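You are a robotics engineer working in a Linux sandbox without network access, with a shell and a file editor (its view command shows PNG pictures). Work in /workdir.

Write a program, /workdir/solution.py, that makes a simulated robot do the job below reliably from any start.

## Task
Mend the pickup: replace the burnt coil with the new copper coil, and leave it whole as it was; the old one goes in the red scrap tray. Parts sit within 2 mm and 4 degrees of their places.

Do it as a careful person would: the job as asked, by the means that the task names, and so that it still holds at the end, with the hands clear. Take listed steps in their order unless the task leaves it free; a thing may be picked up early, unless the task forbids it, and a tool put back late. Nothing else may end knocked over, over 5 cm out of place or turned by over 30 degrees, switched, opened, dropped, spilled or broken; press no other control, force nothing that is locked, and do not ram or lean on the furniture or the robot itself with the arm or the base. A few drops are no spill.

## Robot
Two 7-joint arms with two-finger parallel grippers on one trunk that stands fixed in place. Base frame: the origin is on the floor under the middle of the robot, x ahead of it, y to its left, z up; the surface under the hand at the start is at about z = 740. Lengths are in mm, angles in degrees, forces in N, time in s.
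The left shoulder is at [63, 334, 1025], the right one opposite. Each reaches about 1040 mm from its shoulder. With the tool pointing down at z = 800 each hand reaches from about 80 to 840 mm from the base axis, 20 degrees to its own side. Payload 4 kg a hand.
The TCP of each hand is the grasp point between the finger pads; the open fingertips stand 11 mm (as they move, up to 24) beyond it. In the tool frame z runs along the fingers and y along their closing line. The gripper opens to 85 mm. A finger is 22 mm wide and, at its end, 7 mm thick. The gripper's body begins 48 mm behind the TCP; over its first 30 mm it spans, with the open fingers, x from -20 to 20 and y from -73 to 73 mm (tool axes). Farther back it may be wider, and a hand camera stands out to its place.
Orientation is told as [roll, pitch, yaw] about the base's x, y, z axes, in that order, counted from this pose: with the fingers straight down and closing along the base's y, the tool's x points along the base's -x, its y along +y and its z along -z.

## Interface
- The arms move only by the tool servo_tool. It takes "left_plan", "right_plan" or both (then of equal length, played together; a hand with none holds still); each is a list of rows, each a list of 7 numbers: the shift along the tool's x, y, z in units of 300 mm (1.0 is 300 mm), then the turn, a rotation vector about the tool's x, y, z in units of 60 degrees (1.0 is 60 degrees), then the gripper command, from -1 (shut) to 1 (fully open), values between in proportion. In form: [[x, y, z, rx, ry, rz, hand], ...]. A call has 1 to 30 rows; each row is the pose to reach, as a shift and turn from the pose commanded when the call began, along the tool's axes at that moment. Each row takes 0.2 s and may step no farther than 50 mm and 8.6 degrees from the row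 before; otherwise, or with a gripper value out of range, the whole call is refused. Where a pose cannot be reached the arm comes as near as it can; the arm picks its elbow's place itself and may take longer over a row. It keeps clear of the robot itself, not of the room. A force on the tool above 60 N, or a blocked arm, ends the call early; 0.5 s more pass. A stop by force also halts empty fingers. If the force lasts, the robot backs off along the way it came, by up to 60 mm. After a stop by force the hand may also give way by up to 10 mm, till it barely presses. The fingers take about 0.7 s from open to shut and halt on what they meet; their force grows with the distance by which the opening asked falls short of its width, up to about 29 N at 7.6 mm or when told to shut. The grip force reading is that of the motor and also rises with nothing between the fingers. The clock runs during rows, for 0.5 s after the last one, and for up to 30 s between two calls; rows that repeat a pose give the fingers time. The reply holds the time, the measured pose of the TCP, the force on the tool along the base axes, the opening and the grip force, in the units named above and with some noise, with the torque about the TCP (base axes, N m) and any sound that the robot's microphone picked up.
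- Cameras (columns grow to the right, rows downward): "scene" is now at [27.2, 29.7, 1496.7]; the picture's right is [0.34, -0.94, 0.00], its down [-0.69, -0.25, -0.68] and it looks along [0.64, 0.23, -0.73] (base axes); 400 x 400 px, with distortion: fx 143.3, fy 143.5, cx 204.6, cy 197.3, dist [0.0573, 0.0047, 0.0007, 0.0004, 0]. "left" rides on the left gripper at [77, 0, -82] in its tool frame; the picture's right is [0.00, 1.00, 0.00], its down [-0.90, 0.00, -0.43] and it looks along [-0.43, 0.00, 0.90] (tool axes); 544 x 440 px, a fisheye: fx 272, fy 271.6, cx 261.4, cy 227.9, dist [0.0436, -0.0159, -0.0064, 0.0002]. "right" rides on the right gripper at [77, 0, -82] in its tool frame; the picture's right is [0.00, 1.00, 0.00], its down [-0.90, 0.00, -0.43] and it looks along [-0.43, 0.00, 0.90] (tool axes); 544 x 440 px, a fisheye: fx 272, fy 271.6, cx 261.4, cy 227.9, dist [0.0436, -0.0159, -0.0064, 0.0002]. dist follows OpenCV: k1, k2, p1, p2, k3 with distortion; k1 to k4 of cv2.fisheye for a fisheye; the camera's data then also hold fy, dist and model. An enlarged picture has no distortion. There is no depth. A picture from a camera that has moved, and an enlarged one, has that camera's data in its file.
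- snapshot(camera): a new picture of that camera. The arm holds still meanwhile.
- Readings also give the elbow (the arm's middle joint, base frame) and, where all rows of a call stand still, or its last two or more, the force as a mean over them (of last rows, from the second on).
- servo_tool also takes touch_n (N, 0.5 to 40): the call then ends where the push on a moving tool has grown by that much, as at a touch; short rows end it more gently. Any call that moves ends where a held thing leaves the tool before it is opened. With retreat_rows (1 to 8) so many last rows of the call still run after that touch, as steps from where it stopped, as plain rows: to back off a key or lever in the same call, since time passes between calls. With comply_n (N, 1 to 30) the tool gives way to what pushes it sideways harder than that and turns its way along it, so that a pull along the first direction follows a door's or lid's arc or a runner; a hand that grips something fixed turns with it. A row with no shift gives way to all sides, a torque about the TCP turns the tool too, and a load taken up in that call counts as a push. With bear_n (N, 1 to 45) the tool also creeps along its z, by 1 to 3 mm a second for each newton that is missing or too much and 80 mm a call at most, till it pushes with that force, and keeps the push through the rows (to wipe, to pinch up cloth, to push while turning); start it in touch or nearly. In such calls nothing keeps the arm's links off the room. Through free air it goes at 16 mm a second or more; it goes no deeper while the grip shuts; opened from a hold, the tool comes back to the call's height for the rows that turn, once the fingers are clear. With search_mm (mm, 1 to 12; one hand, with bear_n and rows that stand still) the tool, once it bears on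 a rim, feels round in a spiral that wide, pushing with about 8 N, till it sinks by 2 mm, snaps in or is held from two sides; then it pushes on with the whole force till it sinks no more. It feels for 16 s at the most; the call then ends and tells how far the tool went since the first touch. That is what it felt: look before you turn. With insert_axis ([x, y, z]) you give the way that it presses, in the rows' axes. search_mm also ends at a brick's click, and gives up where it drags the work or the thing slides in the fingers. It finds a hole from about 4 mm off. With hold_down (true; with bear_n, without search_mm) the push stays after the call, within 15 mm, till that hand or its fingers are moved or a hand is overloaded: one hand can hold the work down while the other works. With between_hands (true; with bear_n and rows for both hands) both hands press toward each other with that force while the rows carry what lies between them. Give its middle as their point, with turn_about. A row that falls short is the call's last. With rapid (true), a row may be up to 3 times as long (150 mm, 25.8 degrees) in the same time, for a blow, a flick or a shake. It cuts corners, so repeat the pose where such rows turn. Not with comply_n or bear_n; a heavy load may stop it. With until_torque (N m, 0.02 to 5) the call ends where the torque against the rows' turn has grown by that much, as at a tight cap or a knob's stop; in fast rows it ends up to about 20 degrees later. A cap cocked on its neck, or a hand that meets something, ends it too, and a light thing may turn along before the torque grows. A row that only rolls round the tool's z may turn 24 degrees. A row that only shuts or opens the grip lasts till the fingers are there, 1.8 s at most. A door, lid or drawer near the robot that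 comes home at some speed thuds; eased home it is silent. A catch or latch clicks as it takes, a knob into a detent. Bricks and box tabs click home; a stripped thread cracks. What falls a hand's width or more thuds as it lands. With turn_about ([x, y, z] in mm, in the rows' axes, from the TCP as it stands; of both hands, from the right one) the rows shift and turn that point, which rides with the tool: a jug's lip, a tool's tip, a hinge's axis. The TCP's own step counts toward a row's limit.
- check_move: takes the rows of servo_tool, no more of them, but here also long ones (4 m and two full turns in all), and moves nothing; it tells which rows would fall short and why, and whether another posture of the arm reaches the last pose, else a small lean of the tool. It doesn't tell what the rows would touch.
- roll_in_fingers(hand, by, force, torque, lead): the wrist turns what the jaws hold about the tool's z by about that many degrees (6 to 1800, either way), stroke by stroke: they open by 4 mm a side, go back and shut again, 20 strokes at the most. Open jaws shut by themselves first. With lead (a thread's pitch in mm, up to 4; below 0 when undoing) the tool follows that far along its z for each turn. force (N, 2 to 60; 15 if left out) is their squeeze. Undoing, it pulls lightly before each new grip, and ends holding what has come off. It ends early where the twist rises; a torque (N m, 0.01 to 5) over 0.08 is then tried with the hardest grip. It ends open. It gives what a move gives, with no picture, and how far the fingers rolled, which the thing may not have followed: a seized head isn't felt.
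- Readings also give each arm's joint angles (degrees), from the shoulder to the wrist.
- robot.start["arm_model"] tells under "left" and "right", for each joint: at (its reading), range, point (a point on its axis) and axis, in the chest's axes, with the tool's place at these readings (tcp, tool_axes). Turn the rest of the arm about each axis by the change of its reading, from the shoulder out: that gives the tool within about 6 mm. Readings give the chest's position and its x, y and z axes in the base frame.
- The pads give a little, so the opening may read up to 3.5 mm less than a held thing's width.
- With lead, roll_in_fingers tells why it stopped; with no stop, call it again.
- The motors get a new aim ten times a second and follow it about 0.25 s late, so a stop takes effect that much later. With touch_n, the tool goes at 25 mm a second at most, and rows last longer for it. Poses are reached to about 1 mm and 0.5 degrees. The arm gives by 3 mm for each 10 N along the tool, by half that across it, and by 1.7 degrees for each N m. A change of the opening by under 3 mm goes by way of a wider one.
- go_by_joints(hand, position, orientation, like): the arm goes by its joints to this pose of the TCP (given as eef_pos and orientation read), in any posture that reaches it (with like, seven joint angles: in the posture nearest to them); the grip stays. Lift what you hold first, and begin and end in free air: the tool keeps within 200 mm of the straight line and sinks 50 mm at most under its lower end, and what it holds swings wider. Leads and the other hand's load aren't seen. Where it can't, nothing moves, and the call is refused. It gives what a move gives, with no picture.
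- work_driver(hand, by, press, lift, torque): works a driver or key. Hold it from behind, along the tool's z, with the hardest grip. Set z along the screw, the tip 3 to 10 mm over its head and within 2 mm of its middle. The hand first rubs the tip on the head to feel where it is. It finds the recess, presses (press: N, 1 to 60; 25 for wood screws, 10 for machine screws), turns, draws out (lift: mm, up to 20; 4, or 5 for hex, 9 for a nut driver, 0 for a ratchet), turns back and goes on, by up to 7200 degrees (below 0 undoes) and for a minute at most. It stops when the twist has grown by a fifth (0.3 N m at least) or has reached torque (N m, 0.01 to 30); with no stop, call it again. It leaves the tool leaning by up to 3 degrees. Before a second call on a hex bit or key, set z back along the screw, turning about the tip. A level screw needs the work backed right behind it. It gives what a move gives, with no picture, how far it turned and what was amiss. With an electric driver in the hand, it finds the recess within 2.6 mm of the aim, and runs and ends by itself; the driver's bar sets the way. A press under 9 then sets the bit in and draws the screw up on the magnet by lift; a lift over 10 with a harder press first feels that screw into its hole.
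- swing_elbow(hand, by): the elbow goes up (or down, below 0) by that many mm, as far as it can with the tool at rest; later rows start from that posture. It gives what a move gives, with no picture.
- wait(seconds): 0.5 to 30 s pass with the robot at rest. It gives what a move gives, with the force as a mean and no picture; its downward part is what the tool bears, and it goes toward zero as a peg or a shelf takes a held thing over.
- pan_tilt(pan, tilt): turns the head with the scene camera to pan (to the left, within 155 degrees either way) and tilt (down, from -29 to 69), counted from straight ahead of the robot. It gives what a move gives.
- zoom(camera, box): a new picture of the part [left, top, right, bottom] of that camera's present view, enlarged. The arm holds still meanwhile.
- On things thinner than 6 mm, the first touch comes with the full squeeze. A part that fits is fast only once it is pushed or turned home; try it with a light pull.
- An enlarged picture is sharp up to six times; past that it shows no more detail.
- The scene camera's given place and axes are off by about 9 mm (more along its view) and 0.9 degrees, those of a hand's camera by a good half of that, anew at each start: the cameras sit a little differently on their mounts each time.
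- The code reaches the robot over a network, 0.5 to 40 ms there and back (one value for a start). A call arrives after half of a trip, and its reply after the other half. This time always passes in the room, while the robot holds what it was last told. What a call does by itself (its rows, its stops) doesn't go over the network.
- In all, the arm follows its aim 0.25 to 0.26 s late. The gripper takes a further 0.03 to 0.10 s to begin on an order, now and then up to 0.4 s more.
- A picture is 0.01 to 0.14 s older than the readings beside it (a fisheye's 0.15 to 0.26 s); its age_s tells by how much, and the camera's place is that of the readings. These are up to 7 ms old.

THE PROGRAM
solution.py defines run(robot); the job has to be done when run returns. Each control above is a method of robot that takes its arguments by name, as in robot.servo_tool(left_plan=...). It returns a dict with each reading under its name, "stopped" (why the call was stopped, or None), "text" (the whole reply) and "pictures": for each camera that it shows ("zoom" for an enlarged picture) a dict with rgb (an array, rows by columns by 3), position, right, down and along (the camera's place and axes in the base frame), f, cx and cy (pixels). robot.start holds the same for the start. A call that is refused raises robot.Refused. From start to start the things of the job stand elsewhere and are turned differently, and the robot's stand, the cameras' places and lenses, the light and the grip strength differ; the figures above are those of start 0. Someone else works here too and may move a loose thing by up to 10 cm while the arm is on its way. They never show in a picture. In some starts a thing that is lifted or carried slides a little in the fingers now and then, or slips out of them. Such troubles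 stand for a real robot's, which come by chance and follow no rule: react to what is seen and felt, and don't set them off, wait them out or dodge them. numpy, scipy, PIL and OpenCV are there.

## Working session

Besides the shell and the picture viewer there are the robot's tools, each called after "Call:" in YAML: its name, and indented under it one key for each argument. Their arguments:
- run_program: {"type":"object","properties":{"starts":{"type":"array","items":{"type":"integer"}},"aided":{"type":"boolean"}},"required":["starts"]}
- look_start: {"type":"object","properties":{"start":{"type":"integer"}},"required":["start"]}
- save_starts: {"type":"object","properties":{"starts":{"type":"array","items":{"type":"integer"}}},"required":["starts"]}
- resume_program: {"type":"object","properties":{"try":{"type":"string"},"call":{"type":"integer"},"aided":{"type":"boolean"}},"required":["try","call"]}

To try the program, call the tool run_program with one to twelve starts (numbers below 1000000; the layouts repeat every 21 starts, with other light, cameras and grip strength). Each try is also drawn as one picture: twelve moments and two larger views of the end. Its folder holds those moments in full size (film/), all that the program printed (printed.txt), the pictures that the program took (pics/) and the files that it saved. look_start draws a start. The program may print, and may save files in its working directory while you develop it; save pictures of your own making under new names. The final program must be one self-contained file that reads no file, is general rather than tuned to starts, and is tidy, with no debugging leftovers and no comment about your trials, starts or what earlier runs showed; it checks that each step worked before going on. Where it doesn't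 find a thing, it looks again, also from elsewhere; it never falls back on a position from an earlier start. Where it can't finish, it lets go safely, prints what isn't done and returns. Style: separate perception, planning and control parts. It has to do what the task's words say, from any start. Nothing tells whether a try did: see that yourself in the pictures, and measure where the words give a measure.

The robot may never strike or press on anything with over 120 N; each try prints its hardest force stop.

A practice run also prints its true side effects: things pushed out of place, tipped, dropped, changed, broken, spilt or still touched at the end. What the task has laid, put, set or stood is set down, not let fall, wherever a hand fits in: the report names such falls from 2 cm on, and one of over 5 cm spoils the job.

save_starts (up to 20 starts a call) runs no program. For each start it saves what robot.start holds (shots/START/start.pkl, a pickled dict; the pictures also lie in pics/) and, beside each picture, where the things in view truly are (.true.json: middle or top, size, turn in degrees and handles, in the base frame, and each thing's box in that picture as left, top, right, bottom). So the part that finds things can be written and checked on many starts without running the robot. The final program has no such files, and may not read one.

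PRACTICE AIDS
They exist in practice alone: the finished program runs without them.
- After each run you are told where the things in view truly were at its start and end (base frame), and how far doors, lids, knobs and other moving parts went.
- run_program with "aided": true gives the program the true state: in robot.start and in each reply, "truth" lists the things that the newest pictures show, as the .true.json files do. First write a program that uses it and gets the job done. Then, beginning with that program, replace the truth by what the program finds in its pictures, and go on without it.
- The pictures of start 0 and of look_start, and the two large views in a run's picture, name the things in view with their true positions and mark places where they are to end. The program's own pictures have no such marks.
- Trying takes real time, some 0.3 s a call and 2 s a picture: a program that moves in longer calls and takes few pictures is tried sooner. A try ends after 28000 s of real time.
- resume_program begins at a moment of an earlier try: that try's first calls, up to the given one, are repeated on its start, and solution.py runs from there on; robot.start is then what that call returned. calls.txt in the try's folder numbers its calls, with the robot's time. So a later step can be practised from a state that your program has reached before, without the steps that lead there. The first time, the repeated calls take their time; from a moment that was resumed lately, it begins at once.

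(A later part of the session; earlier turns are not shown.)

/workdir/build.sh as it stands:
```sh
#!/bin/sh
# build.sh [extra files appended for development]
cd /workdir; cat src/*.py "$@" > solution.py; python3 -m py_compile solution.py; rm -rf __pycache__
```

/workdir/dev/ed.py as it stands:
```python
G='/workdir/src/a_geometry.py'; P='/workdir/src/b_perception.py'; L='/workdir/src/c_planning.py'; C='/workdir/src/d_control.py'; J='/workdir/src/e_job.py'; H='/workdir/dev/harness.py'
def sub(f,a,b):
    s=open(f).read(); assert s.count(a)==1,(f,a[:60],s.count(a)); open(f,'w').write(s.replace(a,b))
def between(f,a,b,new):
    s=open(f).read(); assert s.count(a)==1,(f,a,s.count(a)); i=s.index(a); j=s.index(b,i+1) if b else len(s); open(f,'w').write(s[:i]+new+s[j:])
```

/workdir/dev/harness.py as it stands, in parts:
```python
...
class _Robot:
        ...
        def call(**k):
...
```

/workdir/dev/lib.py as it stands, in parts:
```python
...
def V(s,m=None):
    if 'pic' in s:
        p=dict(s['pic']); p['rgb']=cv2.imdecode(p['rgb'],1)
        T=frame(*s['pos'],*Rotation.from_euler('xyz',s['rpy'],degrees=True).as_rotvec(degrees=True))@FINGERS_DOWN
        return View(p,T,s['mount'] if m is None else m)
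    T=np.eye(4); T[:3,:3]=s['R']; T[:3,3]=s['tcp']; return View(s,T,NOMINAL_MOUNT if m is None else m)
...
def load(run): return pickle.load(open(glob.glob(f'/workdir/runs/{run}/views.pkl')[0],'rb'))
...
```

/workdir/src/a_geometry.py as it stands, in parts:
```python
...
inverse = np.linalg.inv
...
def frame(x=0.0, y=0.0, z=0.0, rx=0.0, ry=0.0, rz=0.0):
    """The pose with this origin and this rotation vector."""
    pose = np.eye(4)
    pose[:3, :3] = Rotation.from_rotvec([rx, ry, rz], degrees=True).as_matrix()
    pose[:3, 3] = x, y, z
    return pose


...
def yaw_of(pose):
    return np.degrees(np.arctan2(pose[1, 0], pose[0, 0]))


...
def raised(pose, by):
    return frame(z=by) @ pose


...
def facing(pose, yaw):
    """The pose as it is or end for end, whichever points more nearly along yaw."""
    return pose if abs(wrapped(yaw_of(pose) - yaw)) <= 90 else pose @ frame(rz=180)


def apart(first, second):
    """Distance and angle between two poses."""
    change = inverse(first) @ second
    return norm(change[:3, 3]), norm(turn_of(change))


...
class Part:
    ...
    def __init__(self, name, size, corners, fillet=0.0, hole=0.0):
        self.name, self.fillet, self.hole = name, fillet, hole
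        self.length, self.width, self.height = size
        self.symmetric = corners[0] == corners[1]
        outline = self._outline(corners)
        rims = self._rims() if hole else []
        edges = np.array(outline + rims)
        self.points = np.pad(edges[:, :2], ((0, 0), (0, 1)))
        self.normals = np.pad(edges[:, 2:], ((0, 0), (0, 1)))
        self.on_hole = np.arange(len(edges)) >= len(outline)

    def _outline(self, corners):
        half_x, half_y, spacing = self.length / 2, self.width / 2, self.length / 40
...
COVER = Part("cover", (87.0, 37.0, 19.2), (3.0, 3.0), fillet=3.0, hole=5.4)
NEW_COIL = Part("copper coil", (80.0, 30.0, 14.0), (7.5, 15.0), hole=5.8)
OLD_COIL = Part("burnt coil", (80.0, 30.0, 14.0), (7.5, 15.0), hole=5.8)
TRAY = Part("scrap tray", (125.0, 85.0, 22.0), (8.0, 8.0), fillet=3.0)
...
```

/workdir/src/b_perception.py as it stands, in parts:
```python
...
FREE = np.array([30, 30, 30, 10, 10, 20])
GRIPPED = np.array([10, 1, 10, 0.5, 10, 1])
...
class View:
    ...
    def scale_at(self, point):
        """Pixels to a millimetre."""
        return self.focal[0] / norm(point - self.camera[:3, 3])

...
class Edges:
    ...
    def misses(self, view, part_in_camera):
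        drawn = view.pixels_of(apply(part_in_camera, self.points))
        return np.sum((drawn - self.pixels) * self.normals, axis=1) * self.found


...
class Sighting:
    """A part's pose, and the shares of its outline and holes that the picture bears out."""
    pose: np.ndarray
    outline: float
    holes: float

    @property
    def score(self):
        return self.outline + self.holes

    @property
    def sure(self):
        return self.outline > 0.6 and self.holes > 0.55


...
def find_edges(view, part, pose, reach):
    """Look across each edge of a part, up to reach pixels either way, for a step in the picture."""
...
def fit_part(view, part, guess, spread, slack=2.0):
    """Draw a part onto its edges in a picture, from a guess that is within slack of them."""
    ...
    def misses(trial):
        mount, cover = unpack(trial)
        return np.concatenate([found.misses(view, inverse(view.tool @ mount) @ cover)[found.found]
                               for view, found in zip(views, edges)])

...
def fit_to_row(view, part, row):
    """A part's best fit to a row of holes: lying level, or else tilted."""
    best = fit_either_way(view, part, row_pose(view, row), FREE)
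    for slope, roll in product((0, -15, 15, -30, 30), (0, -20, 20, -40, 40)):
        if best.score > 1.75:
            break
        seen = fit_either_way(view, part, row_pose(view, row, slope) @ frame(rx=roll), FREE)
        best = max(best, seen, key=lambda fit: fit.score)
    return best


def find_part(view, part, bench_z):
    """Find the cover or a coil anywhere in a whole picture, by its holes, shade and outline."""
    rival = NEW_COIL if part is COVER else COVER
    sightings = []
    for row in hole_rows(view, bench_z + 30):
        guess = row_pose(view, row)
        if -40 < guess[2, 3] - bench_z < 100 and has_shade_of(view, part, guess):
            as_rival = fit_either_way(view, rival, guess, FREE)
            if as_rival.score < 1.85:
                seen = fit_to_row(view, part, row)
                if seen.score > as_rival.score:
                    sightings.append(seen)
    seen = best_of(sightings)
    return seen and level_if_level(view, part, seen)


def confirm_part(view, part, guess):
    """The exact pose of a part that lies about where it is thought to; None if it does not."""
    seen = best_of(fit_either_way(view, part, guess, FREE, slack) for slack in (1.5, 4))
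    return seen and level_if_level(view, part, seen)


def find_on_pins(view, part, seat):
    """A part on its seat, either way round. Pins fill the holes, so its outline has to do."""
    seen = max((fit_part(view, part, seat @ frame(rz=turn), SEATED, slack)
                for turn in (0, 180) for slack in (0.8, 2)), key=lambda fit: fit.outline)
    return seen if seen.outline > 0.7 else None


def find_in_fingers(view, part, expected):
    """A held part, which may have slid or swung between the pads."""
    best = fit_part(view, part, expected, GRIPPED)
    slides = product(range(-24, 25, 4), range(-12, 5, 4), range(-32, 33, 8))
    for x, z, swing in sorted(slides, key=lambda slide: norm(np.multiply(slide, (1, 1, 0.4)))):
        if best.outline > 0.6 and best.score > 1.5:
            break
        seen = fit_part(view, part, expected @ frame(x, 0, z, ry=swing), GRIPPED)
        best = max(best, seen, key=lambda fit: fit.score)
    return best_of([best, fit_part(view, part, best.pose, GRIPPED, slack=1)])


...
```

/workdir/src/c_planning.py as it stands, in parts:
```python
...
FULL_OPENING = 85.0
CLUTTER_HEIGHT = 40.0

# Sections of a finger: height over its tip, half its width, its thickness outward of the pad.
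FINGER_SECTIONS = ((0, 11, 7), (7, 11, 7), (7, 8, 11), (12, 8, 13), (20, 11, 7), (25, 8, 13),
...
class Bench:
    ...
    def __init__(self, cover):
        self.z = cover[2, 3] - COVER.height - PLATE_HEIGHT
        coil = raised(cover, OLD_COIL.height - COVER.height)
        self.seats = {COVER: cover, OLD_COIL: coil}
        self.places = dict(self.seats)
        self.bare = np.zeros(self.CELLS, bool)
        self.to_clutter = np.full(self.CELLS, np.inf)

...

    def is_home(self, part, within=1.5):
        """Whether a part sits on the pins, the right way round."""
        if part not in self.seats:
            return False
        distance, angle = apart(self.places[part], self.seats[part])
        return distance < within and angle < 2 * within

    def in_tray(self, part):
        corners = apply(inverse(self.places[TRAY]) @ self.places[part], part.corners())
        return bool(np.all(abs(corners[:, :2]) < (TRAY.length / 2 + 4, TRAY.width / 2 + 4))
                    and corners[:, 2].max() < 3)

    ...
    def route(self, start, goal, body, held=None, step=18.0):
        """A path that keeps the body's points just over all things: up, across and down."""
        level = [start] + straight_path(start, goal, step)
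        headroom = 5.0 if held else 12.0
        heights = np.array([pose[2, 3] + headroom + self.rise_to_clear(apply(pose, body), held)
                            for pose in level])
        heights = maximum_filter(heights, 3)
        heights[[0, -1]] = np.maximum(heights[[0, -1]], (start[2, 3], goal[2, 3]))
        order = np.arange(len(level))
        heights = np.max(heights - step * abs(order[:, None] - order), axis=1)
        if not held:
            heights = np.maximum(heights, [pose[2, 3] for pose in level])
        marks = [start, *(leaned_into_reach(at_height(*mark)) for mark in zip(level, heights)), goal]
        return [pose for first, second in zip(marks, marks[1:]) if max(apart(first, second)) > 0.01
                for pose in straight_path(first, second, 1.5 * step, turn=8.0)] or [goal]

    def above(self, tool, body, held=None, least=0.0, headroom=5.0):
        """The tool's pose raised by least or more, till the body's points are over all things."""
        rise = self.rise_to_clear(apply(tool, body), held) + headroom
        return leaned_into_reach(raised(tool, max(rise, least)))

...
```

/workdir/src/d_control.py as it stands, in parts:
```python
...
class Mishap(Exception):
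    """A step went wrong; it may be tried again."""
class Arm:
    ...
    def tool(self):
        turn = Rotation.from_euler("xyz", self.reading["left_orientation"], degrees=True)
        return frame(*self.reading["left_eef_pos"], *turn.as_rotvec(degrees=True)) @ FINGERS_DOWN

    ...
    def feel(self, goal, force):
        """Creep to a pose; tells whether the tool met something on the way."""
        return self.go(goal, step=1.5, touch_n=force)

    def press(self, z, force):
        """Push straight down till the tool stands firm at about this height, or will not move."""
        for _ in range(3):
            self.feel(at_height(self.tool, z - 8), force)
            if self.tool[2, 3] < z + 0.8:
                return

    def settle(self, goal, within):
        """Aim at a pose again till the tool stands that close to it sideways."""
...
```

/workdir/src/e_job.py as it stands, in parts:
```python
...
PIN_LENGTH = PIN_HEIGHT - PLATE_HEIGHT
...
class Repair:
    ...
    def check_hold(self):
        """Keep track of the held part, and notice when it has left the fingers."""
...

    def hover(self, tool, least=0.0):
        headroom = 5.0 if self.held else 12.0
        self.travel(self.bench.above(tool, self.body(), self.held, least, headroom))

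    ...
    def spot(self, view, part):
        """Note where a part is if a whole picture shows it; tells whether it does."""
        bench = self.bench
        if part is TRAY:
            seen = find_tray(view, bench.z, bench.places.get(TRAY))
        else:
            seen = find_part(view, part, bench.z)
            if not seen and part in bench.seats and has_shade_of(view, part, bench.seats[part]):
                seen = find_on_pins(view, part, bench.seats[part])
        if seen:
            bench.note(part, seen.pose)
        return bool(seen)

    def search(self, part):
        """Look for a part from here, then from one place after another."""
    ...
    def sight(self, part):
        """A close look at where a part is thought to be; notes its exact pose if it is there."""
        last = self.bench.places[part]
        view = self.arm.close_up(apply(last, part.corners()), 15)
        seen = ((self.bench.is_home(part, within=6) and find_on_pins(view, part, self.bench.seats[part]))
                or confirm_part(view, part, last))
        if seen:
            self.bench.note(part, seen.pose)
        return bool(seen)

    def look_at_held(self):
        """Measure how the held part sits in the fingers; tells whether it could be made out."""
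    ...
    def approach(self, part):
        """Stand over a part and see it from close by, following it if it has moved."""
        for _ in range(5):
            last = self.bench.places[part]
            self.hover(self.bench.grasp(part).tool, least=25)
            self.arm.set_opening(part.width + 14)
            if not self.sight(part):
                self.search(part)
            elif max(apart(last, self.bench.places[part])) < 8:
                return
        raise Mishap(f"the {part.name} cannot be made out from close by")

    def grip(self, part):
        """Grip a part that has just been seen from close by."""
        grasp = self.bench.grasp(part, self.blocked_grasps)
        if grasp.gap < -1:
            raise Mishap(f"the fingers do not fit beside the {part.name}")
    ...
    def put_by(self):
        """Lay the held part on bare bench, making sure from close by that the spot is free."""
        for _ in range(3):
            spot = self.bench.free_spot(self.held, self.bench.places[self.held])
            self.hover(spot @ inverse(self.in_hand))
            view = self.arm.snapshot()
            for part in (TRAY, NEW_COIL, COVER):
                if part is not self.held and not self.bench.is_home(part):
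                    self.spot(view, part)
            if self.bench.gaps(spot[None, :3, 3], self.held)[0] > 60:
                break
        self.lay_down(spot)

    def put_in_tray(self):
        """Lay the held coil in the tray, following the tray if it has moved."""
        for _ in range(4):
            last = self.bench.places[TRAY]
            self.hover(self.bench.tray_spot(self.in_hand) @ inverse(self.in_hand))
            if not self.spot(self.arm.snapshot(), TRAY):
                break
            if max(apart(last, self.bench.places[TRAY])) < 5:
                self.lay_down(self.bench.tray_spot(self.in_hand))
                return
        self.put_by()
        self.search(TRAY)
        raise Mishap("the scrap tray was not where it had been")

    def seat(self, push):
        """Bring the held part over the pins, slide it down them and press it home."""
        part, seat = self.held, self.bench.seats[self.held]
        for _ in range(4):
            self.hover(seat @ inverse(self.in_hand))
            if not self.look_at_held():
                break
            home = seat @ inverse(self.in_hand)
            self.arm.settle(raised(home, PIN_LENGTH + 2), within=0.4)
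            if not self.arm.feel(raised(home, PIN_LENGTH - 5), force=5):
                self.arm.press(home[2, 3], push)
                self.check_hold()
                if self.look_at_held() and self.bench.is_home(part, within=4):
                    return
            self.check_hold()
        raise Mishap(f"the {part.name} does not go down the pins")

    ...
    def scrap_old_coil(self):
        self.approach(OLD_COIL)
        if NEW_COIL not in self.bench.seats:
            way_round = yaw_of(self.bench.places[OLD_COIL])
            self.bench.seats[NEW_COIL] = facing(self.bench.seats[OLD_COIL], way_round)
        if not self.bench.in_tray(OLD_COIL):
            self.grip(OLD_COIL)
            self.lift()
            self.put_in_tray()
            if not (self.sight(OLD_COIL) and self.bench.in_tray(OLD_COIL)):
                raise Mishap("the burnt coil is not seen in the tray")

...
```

```bash
cd /workdir && cat >> dev/lib.py <<'EOF'
import re
def logged(run):
    """(view index, function, part, pose or None) for each logged perception call."""
    out=[]; vi=None
    for l in open(glob.glob(f'/workdir/runs/{run}/log.txt')[0]):
        m=re.search(r'(zoom|snapshot) view (\d+)',l)
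        if m: vi=int(m[2])
        m=re.search(r'< (find_\w+|confirm_part) (cover|burnt coil|copper coil)? ?(None|\[.*?\])',l)
        if m:
            part={'cover':COVER,'burnt coil':OLD_COIL,'copper coil':NEW_COIL,None:TRAY}[m[2]]; pose=None
            if m[3]!='None':
                x=[float(a) for a in m[3].strip('[]').replace('|','').split()]; pose=frame(*x[:3],rz=x[5])@frame(rx=x[3],ry=x[4])
            out.append((vi,m[1],part,pose))
    return out
def runs(pat): return [d.split('/')[-2] for d in sorted(glob.glob(f'/workdir/runs/{pat}/views.pkl'))]
EOF
cat > /tmp/t.py <<'EOF'
exec(open('/workdir/dev/lib.py').read())
def stats(view,part,pose):
    scale=view.scale_at(pose[:3,3]); e=find_edges(view,part,pose,max(.6*scale,2.5)); met=e.found&(abs(e.misses(view,inverse(view.camera)@pose))<max(.2*scale,.8))
    ends=~part.on_hole&(abs(part.points[:,0])>part.length/2-15)
    return met[~part.on_hole].mean(),met[ends].mean(),met[part.on_hole].mean()
rng=np.random.default_rng(0); R={};W={}
for r in runs('010*'):
    S=load(r); n=0
    for vi,f,part,pose in logged(r):
        if pose is None or part is TRAY or vi<7 or (r in('010_start1','010_start4') and vi>15): continue
        v=V(S[vi]); k=(f,part.name,'fish' if v.fisheye else 'zoom'); R.setdefault(k,[]).append(stats(v,part,pose))
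        for _ in range(12):
            g=pose@frame(rng.uniform(-12,12),0,rng.uniform(-8,8),ry=rng.uniform(-12,12))@frame(rz=0 if f=='find_in_fingers' else rng.choice([0,180]))
            s=fit_part(v,part,g,GRIPPED if f=='find_in_fingers' else FREE)
            d=apart(facing(s.pose,yaw_of(pose)) if part.symmetric else s.pose,pose)
            if d[0]>(3 if v.fisheye else 1) or d[1]>(8 if v.fisheye else 2): W.setdefault(k,[]).append(stats(v,part,s.pose))
for k in sorted(R):
    r=np.array(R[k]); w=np.array(W[k])
    print(' '.join(k).ljust(34),len(r),'right min',r.min(0),'sum %.2f'%(r[:,1]+r[:,2]).min(),'| wrong',len(w),'max',w.max(0),'p95',np.percentile(w,95,0),'sum %.2f'%(w[:,1]+w[:,2]).max())
EOF
python3 /tmp/t.py
```

```text
confirm_part burnt coil zoom       6 right min [0.92 0.85 0.92] sum 1.77 | wrong 65 max [0.69 0.71 0.98] p95 [0.68 0.54 0.83] sum 1.23
confirm_part copper coil zoom      6 right min [0.89 0.81 0.86] sum 1.67 | wrong 63 max [0.87 0.84 0.99] p95 [0.77 0.73 0.98] sum 1.27
confirm_part cover zoom            8 right min [0.97 0.95 0.8 ] sum 1.77 | wrong 78 max [0.87 0.83 0.84] p95 [0.81 0.77 0.83] sum 1.11
find_in_fingers burnt coil zoom    12 right min [0.73 0.65 0.79] sum 1.60 | wrong 125 max [0.71 0.74 0.8 ] p95 [0.65 0.67 0.73] sum 1.14
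find_in_fingers copper coil zoom   18 right min [0.69 0.74 0.56] sum 1.40 | wrong 183 max [0.74 0.76 0.83] p95 [0.66 0.66 0.8 ] sum 1.02
find_in_fingers cover zoom         37 right min [0.76 0.91 0.78] sum 1.72 | wrong 382 max [0.8  0.92 0.85] p95 [0.69 0.75 0.83] sum 1.47
find_on_pins burnt coil fish       2 right min [0.95 0.91 0.17] sum 1.08 | wrong 21 max [0.86 0.93 0.41] p95 [0.75 0.57 0.36] sum 1.19
find_on_pins burnt coil zoom       8 right min [0.93 0.88 0.24] sum 1.19 | wrong 85 max [0.75 0.76 0.48] p95 [0.64 0.52 0.42] sum 0.96
find_on_pins copper coil zoom      6 right min [0.84 0.72 0.56] sum 1.44 | wrong 70 max [0.81 0.75 0.74] p95 [0.67 0.55 0.57] sum 1.00
find_on_pins cover zoom            14 right min [0.97 0.94 0.98] sum 1.92 | wrong 133 max [0.81 0.83 0.83] p95 [0.77 0.69 0.83] sum 1.36
find_part copper coil fish         11 right min [0.79 0.65 0.82] sum 1.61 | wrong 115 max [1. 1. 1.] p95 [0.82 0.69 0.92] sum 1.95
find_part cover fish               2 right min [0.95 0.91 0.94] sum 1.86 | wrong 16 max [0.82 0.7  0.83] p95 [0.8  0.64 0.83] sum 1.40
```

```bash
cd /workdir && python3 - <<'EOF'
exec(open('dev/ed.py').read())
sub(G,'''        self.on_hole = np.arange(len(edges)) >= len(outline)
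''','''        self.on_hole = np.arange(len(edges)) >= len(outline)
        self.on_end = ~self.on_hole & (abs(edges[:, 0]) > self.length / 2 - 15)
''')
sub(P,'''"""A part's pose, and the shares of its outline and holes that the picture bears out."""''','''"""A part's pose, and the shares of its ends' outline and its holes that a picture bears out."""''')
sub(P,'return self.outline > 0.6 and self.holes > 0.55','return self.score > 1.35')
sub(P,'met[~part.on_hole].mean()','met[part.on_end].mean()')
sub(P,'if best.score > 1.75:','if best.score > 1.6:')
sub(P,'if as_rival.score < 1.85:','if as_rival.score < 1.7:')
sub(P,'seen.outline > 0.7 else','seen.outline > 0.6 else')
sub(P,'if best.outline > 0.6 and best.score > 1.5:','if best.score > 1.55:')
between(L,'    def is_home','    def in_tray','''    def off_seat(self, part):
        """How far a part is from its seat on the pins."""
        return apart(self.places[part], self.seats[part])[0]

    def is_home(self, part):
        distance, angle = apart(self.places[part], self.seats[part])
        return distance < 1.6 and angle < 3

''')
sub(L,'''        self.seats = {COVER: cover, OLD_COIL: coil}
        self.places = dict(self.seats)
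''','''        self.places = {COVER: cover, OLD_COIL: coil}
        self.seats = {COVER: cover, OLD_COIL: coil, NEW_COIL: coil}
''')
sub(L,'''        headroom = 5.0 if held else 12.0
        heights = np.array([pose[2, 3] + headroom +''','''        heights = np.array([pose[2, 3] + HEADROOM +''')
sub(L,', least=0.0, headroom=5.0):',', least=0.0):')
sub(L,'held) + headroom','held) + HEADROOM')
sub(L,'CLUTTER_HEIGHT = 40.0\n','CLUTTER_HEIGHT = 40.0\nHEADROOM = 10.0\n')
sub(J,'''        headroom = 5.0 if self.held else 12.0
''','')
sub(J,'least, headroom))','least))')
sub(J,'if not seen and part in bench.seats and has','if not seen and has')
sub(J,'''        seen = ((self.bench.is_home(part, within=6) and find_on_pins(view, part, self.bench.seats[part]))
                or confirm_part(view, part, last))
''','''        seen = self.bench.off_seat(part) < 6 and find_on_pins(view, part, self.bench.seats[part])
        seen = seen or confirm_part(view, part, last)
''')
sub(J,'not self.bench.is_home(part):\n                    self.spot','self.bench.off_seat(part) > 6:\n                    self.spot')
between(J,'        for _ in range(4):\n            self.hover(seat @','        raise Mishap(f"the {part.name} does not go down the pins")','''        for _ in range(5):
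            self.hover(seat @ inverse(self.in_hand))
            if not self.look_at_held():
                break
            home = seat @ inverse(self.in_hand)
            self.arm.settle(raised(home, PIN_LENGTH + 2), within=0.4)
            self.arm.feel(raised(home, PIN_LENGTH / 2), force=5)
            self.check_hold()
            if self.arm.tool[2, 3] < home[2, 3] + NEW_COIL.height - 2:
                self.arm.press(home[2, 3], push)
                self.check_hold()
                if self.sight(part) and self.bench.off_seat(part) < 4:
                    return
''')
sub(J,'''        if NEW_COIL not in self.bench.seats:
''','''        if self.bench.off_seat(OLD_COIL) < 3:
''')
EOF
./build.sh dev/harness.py
```

```text
(no output)
```

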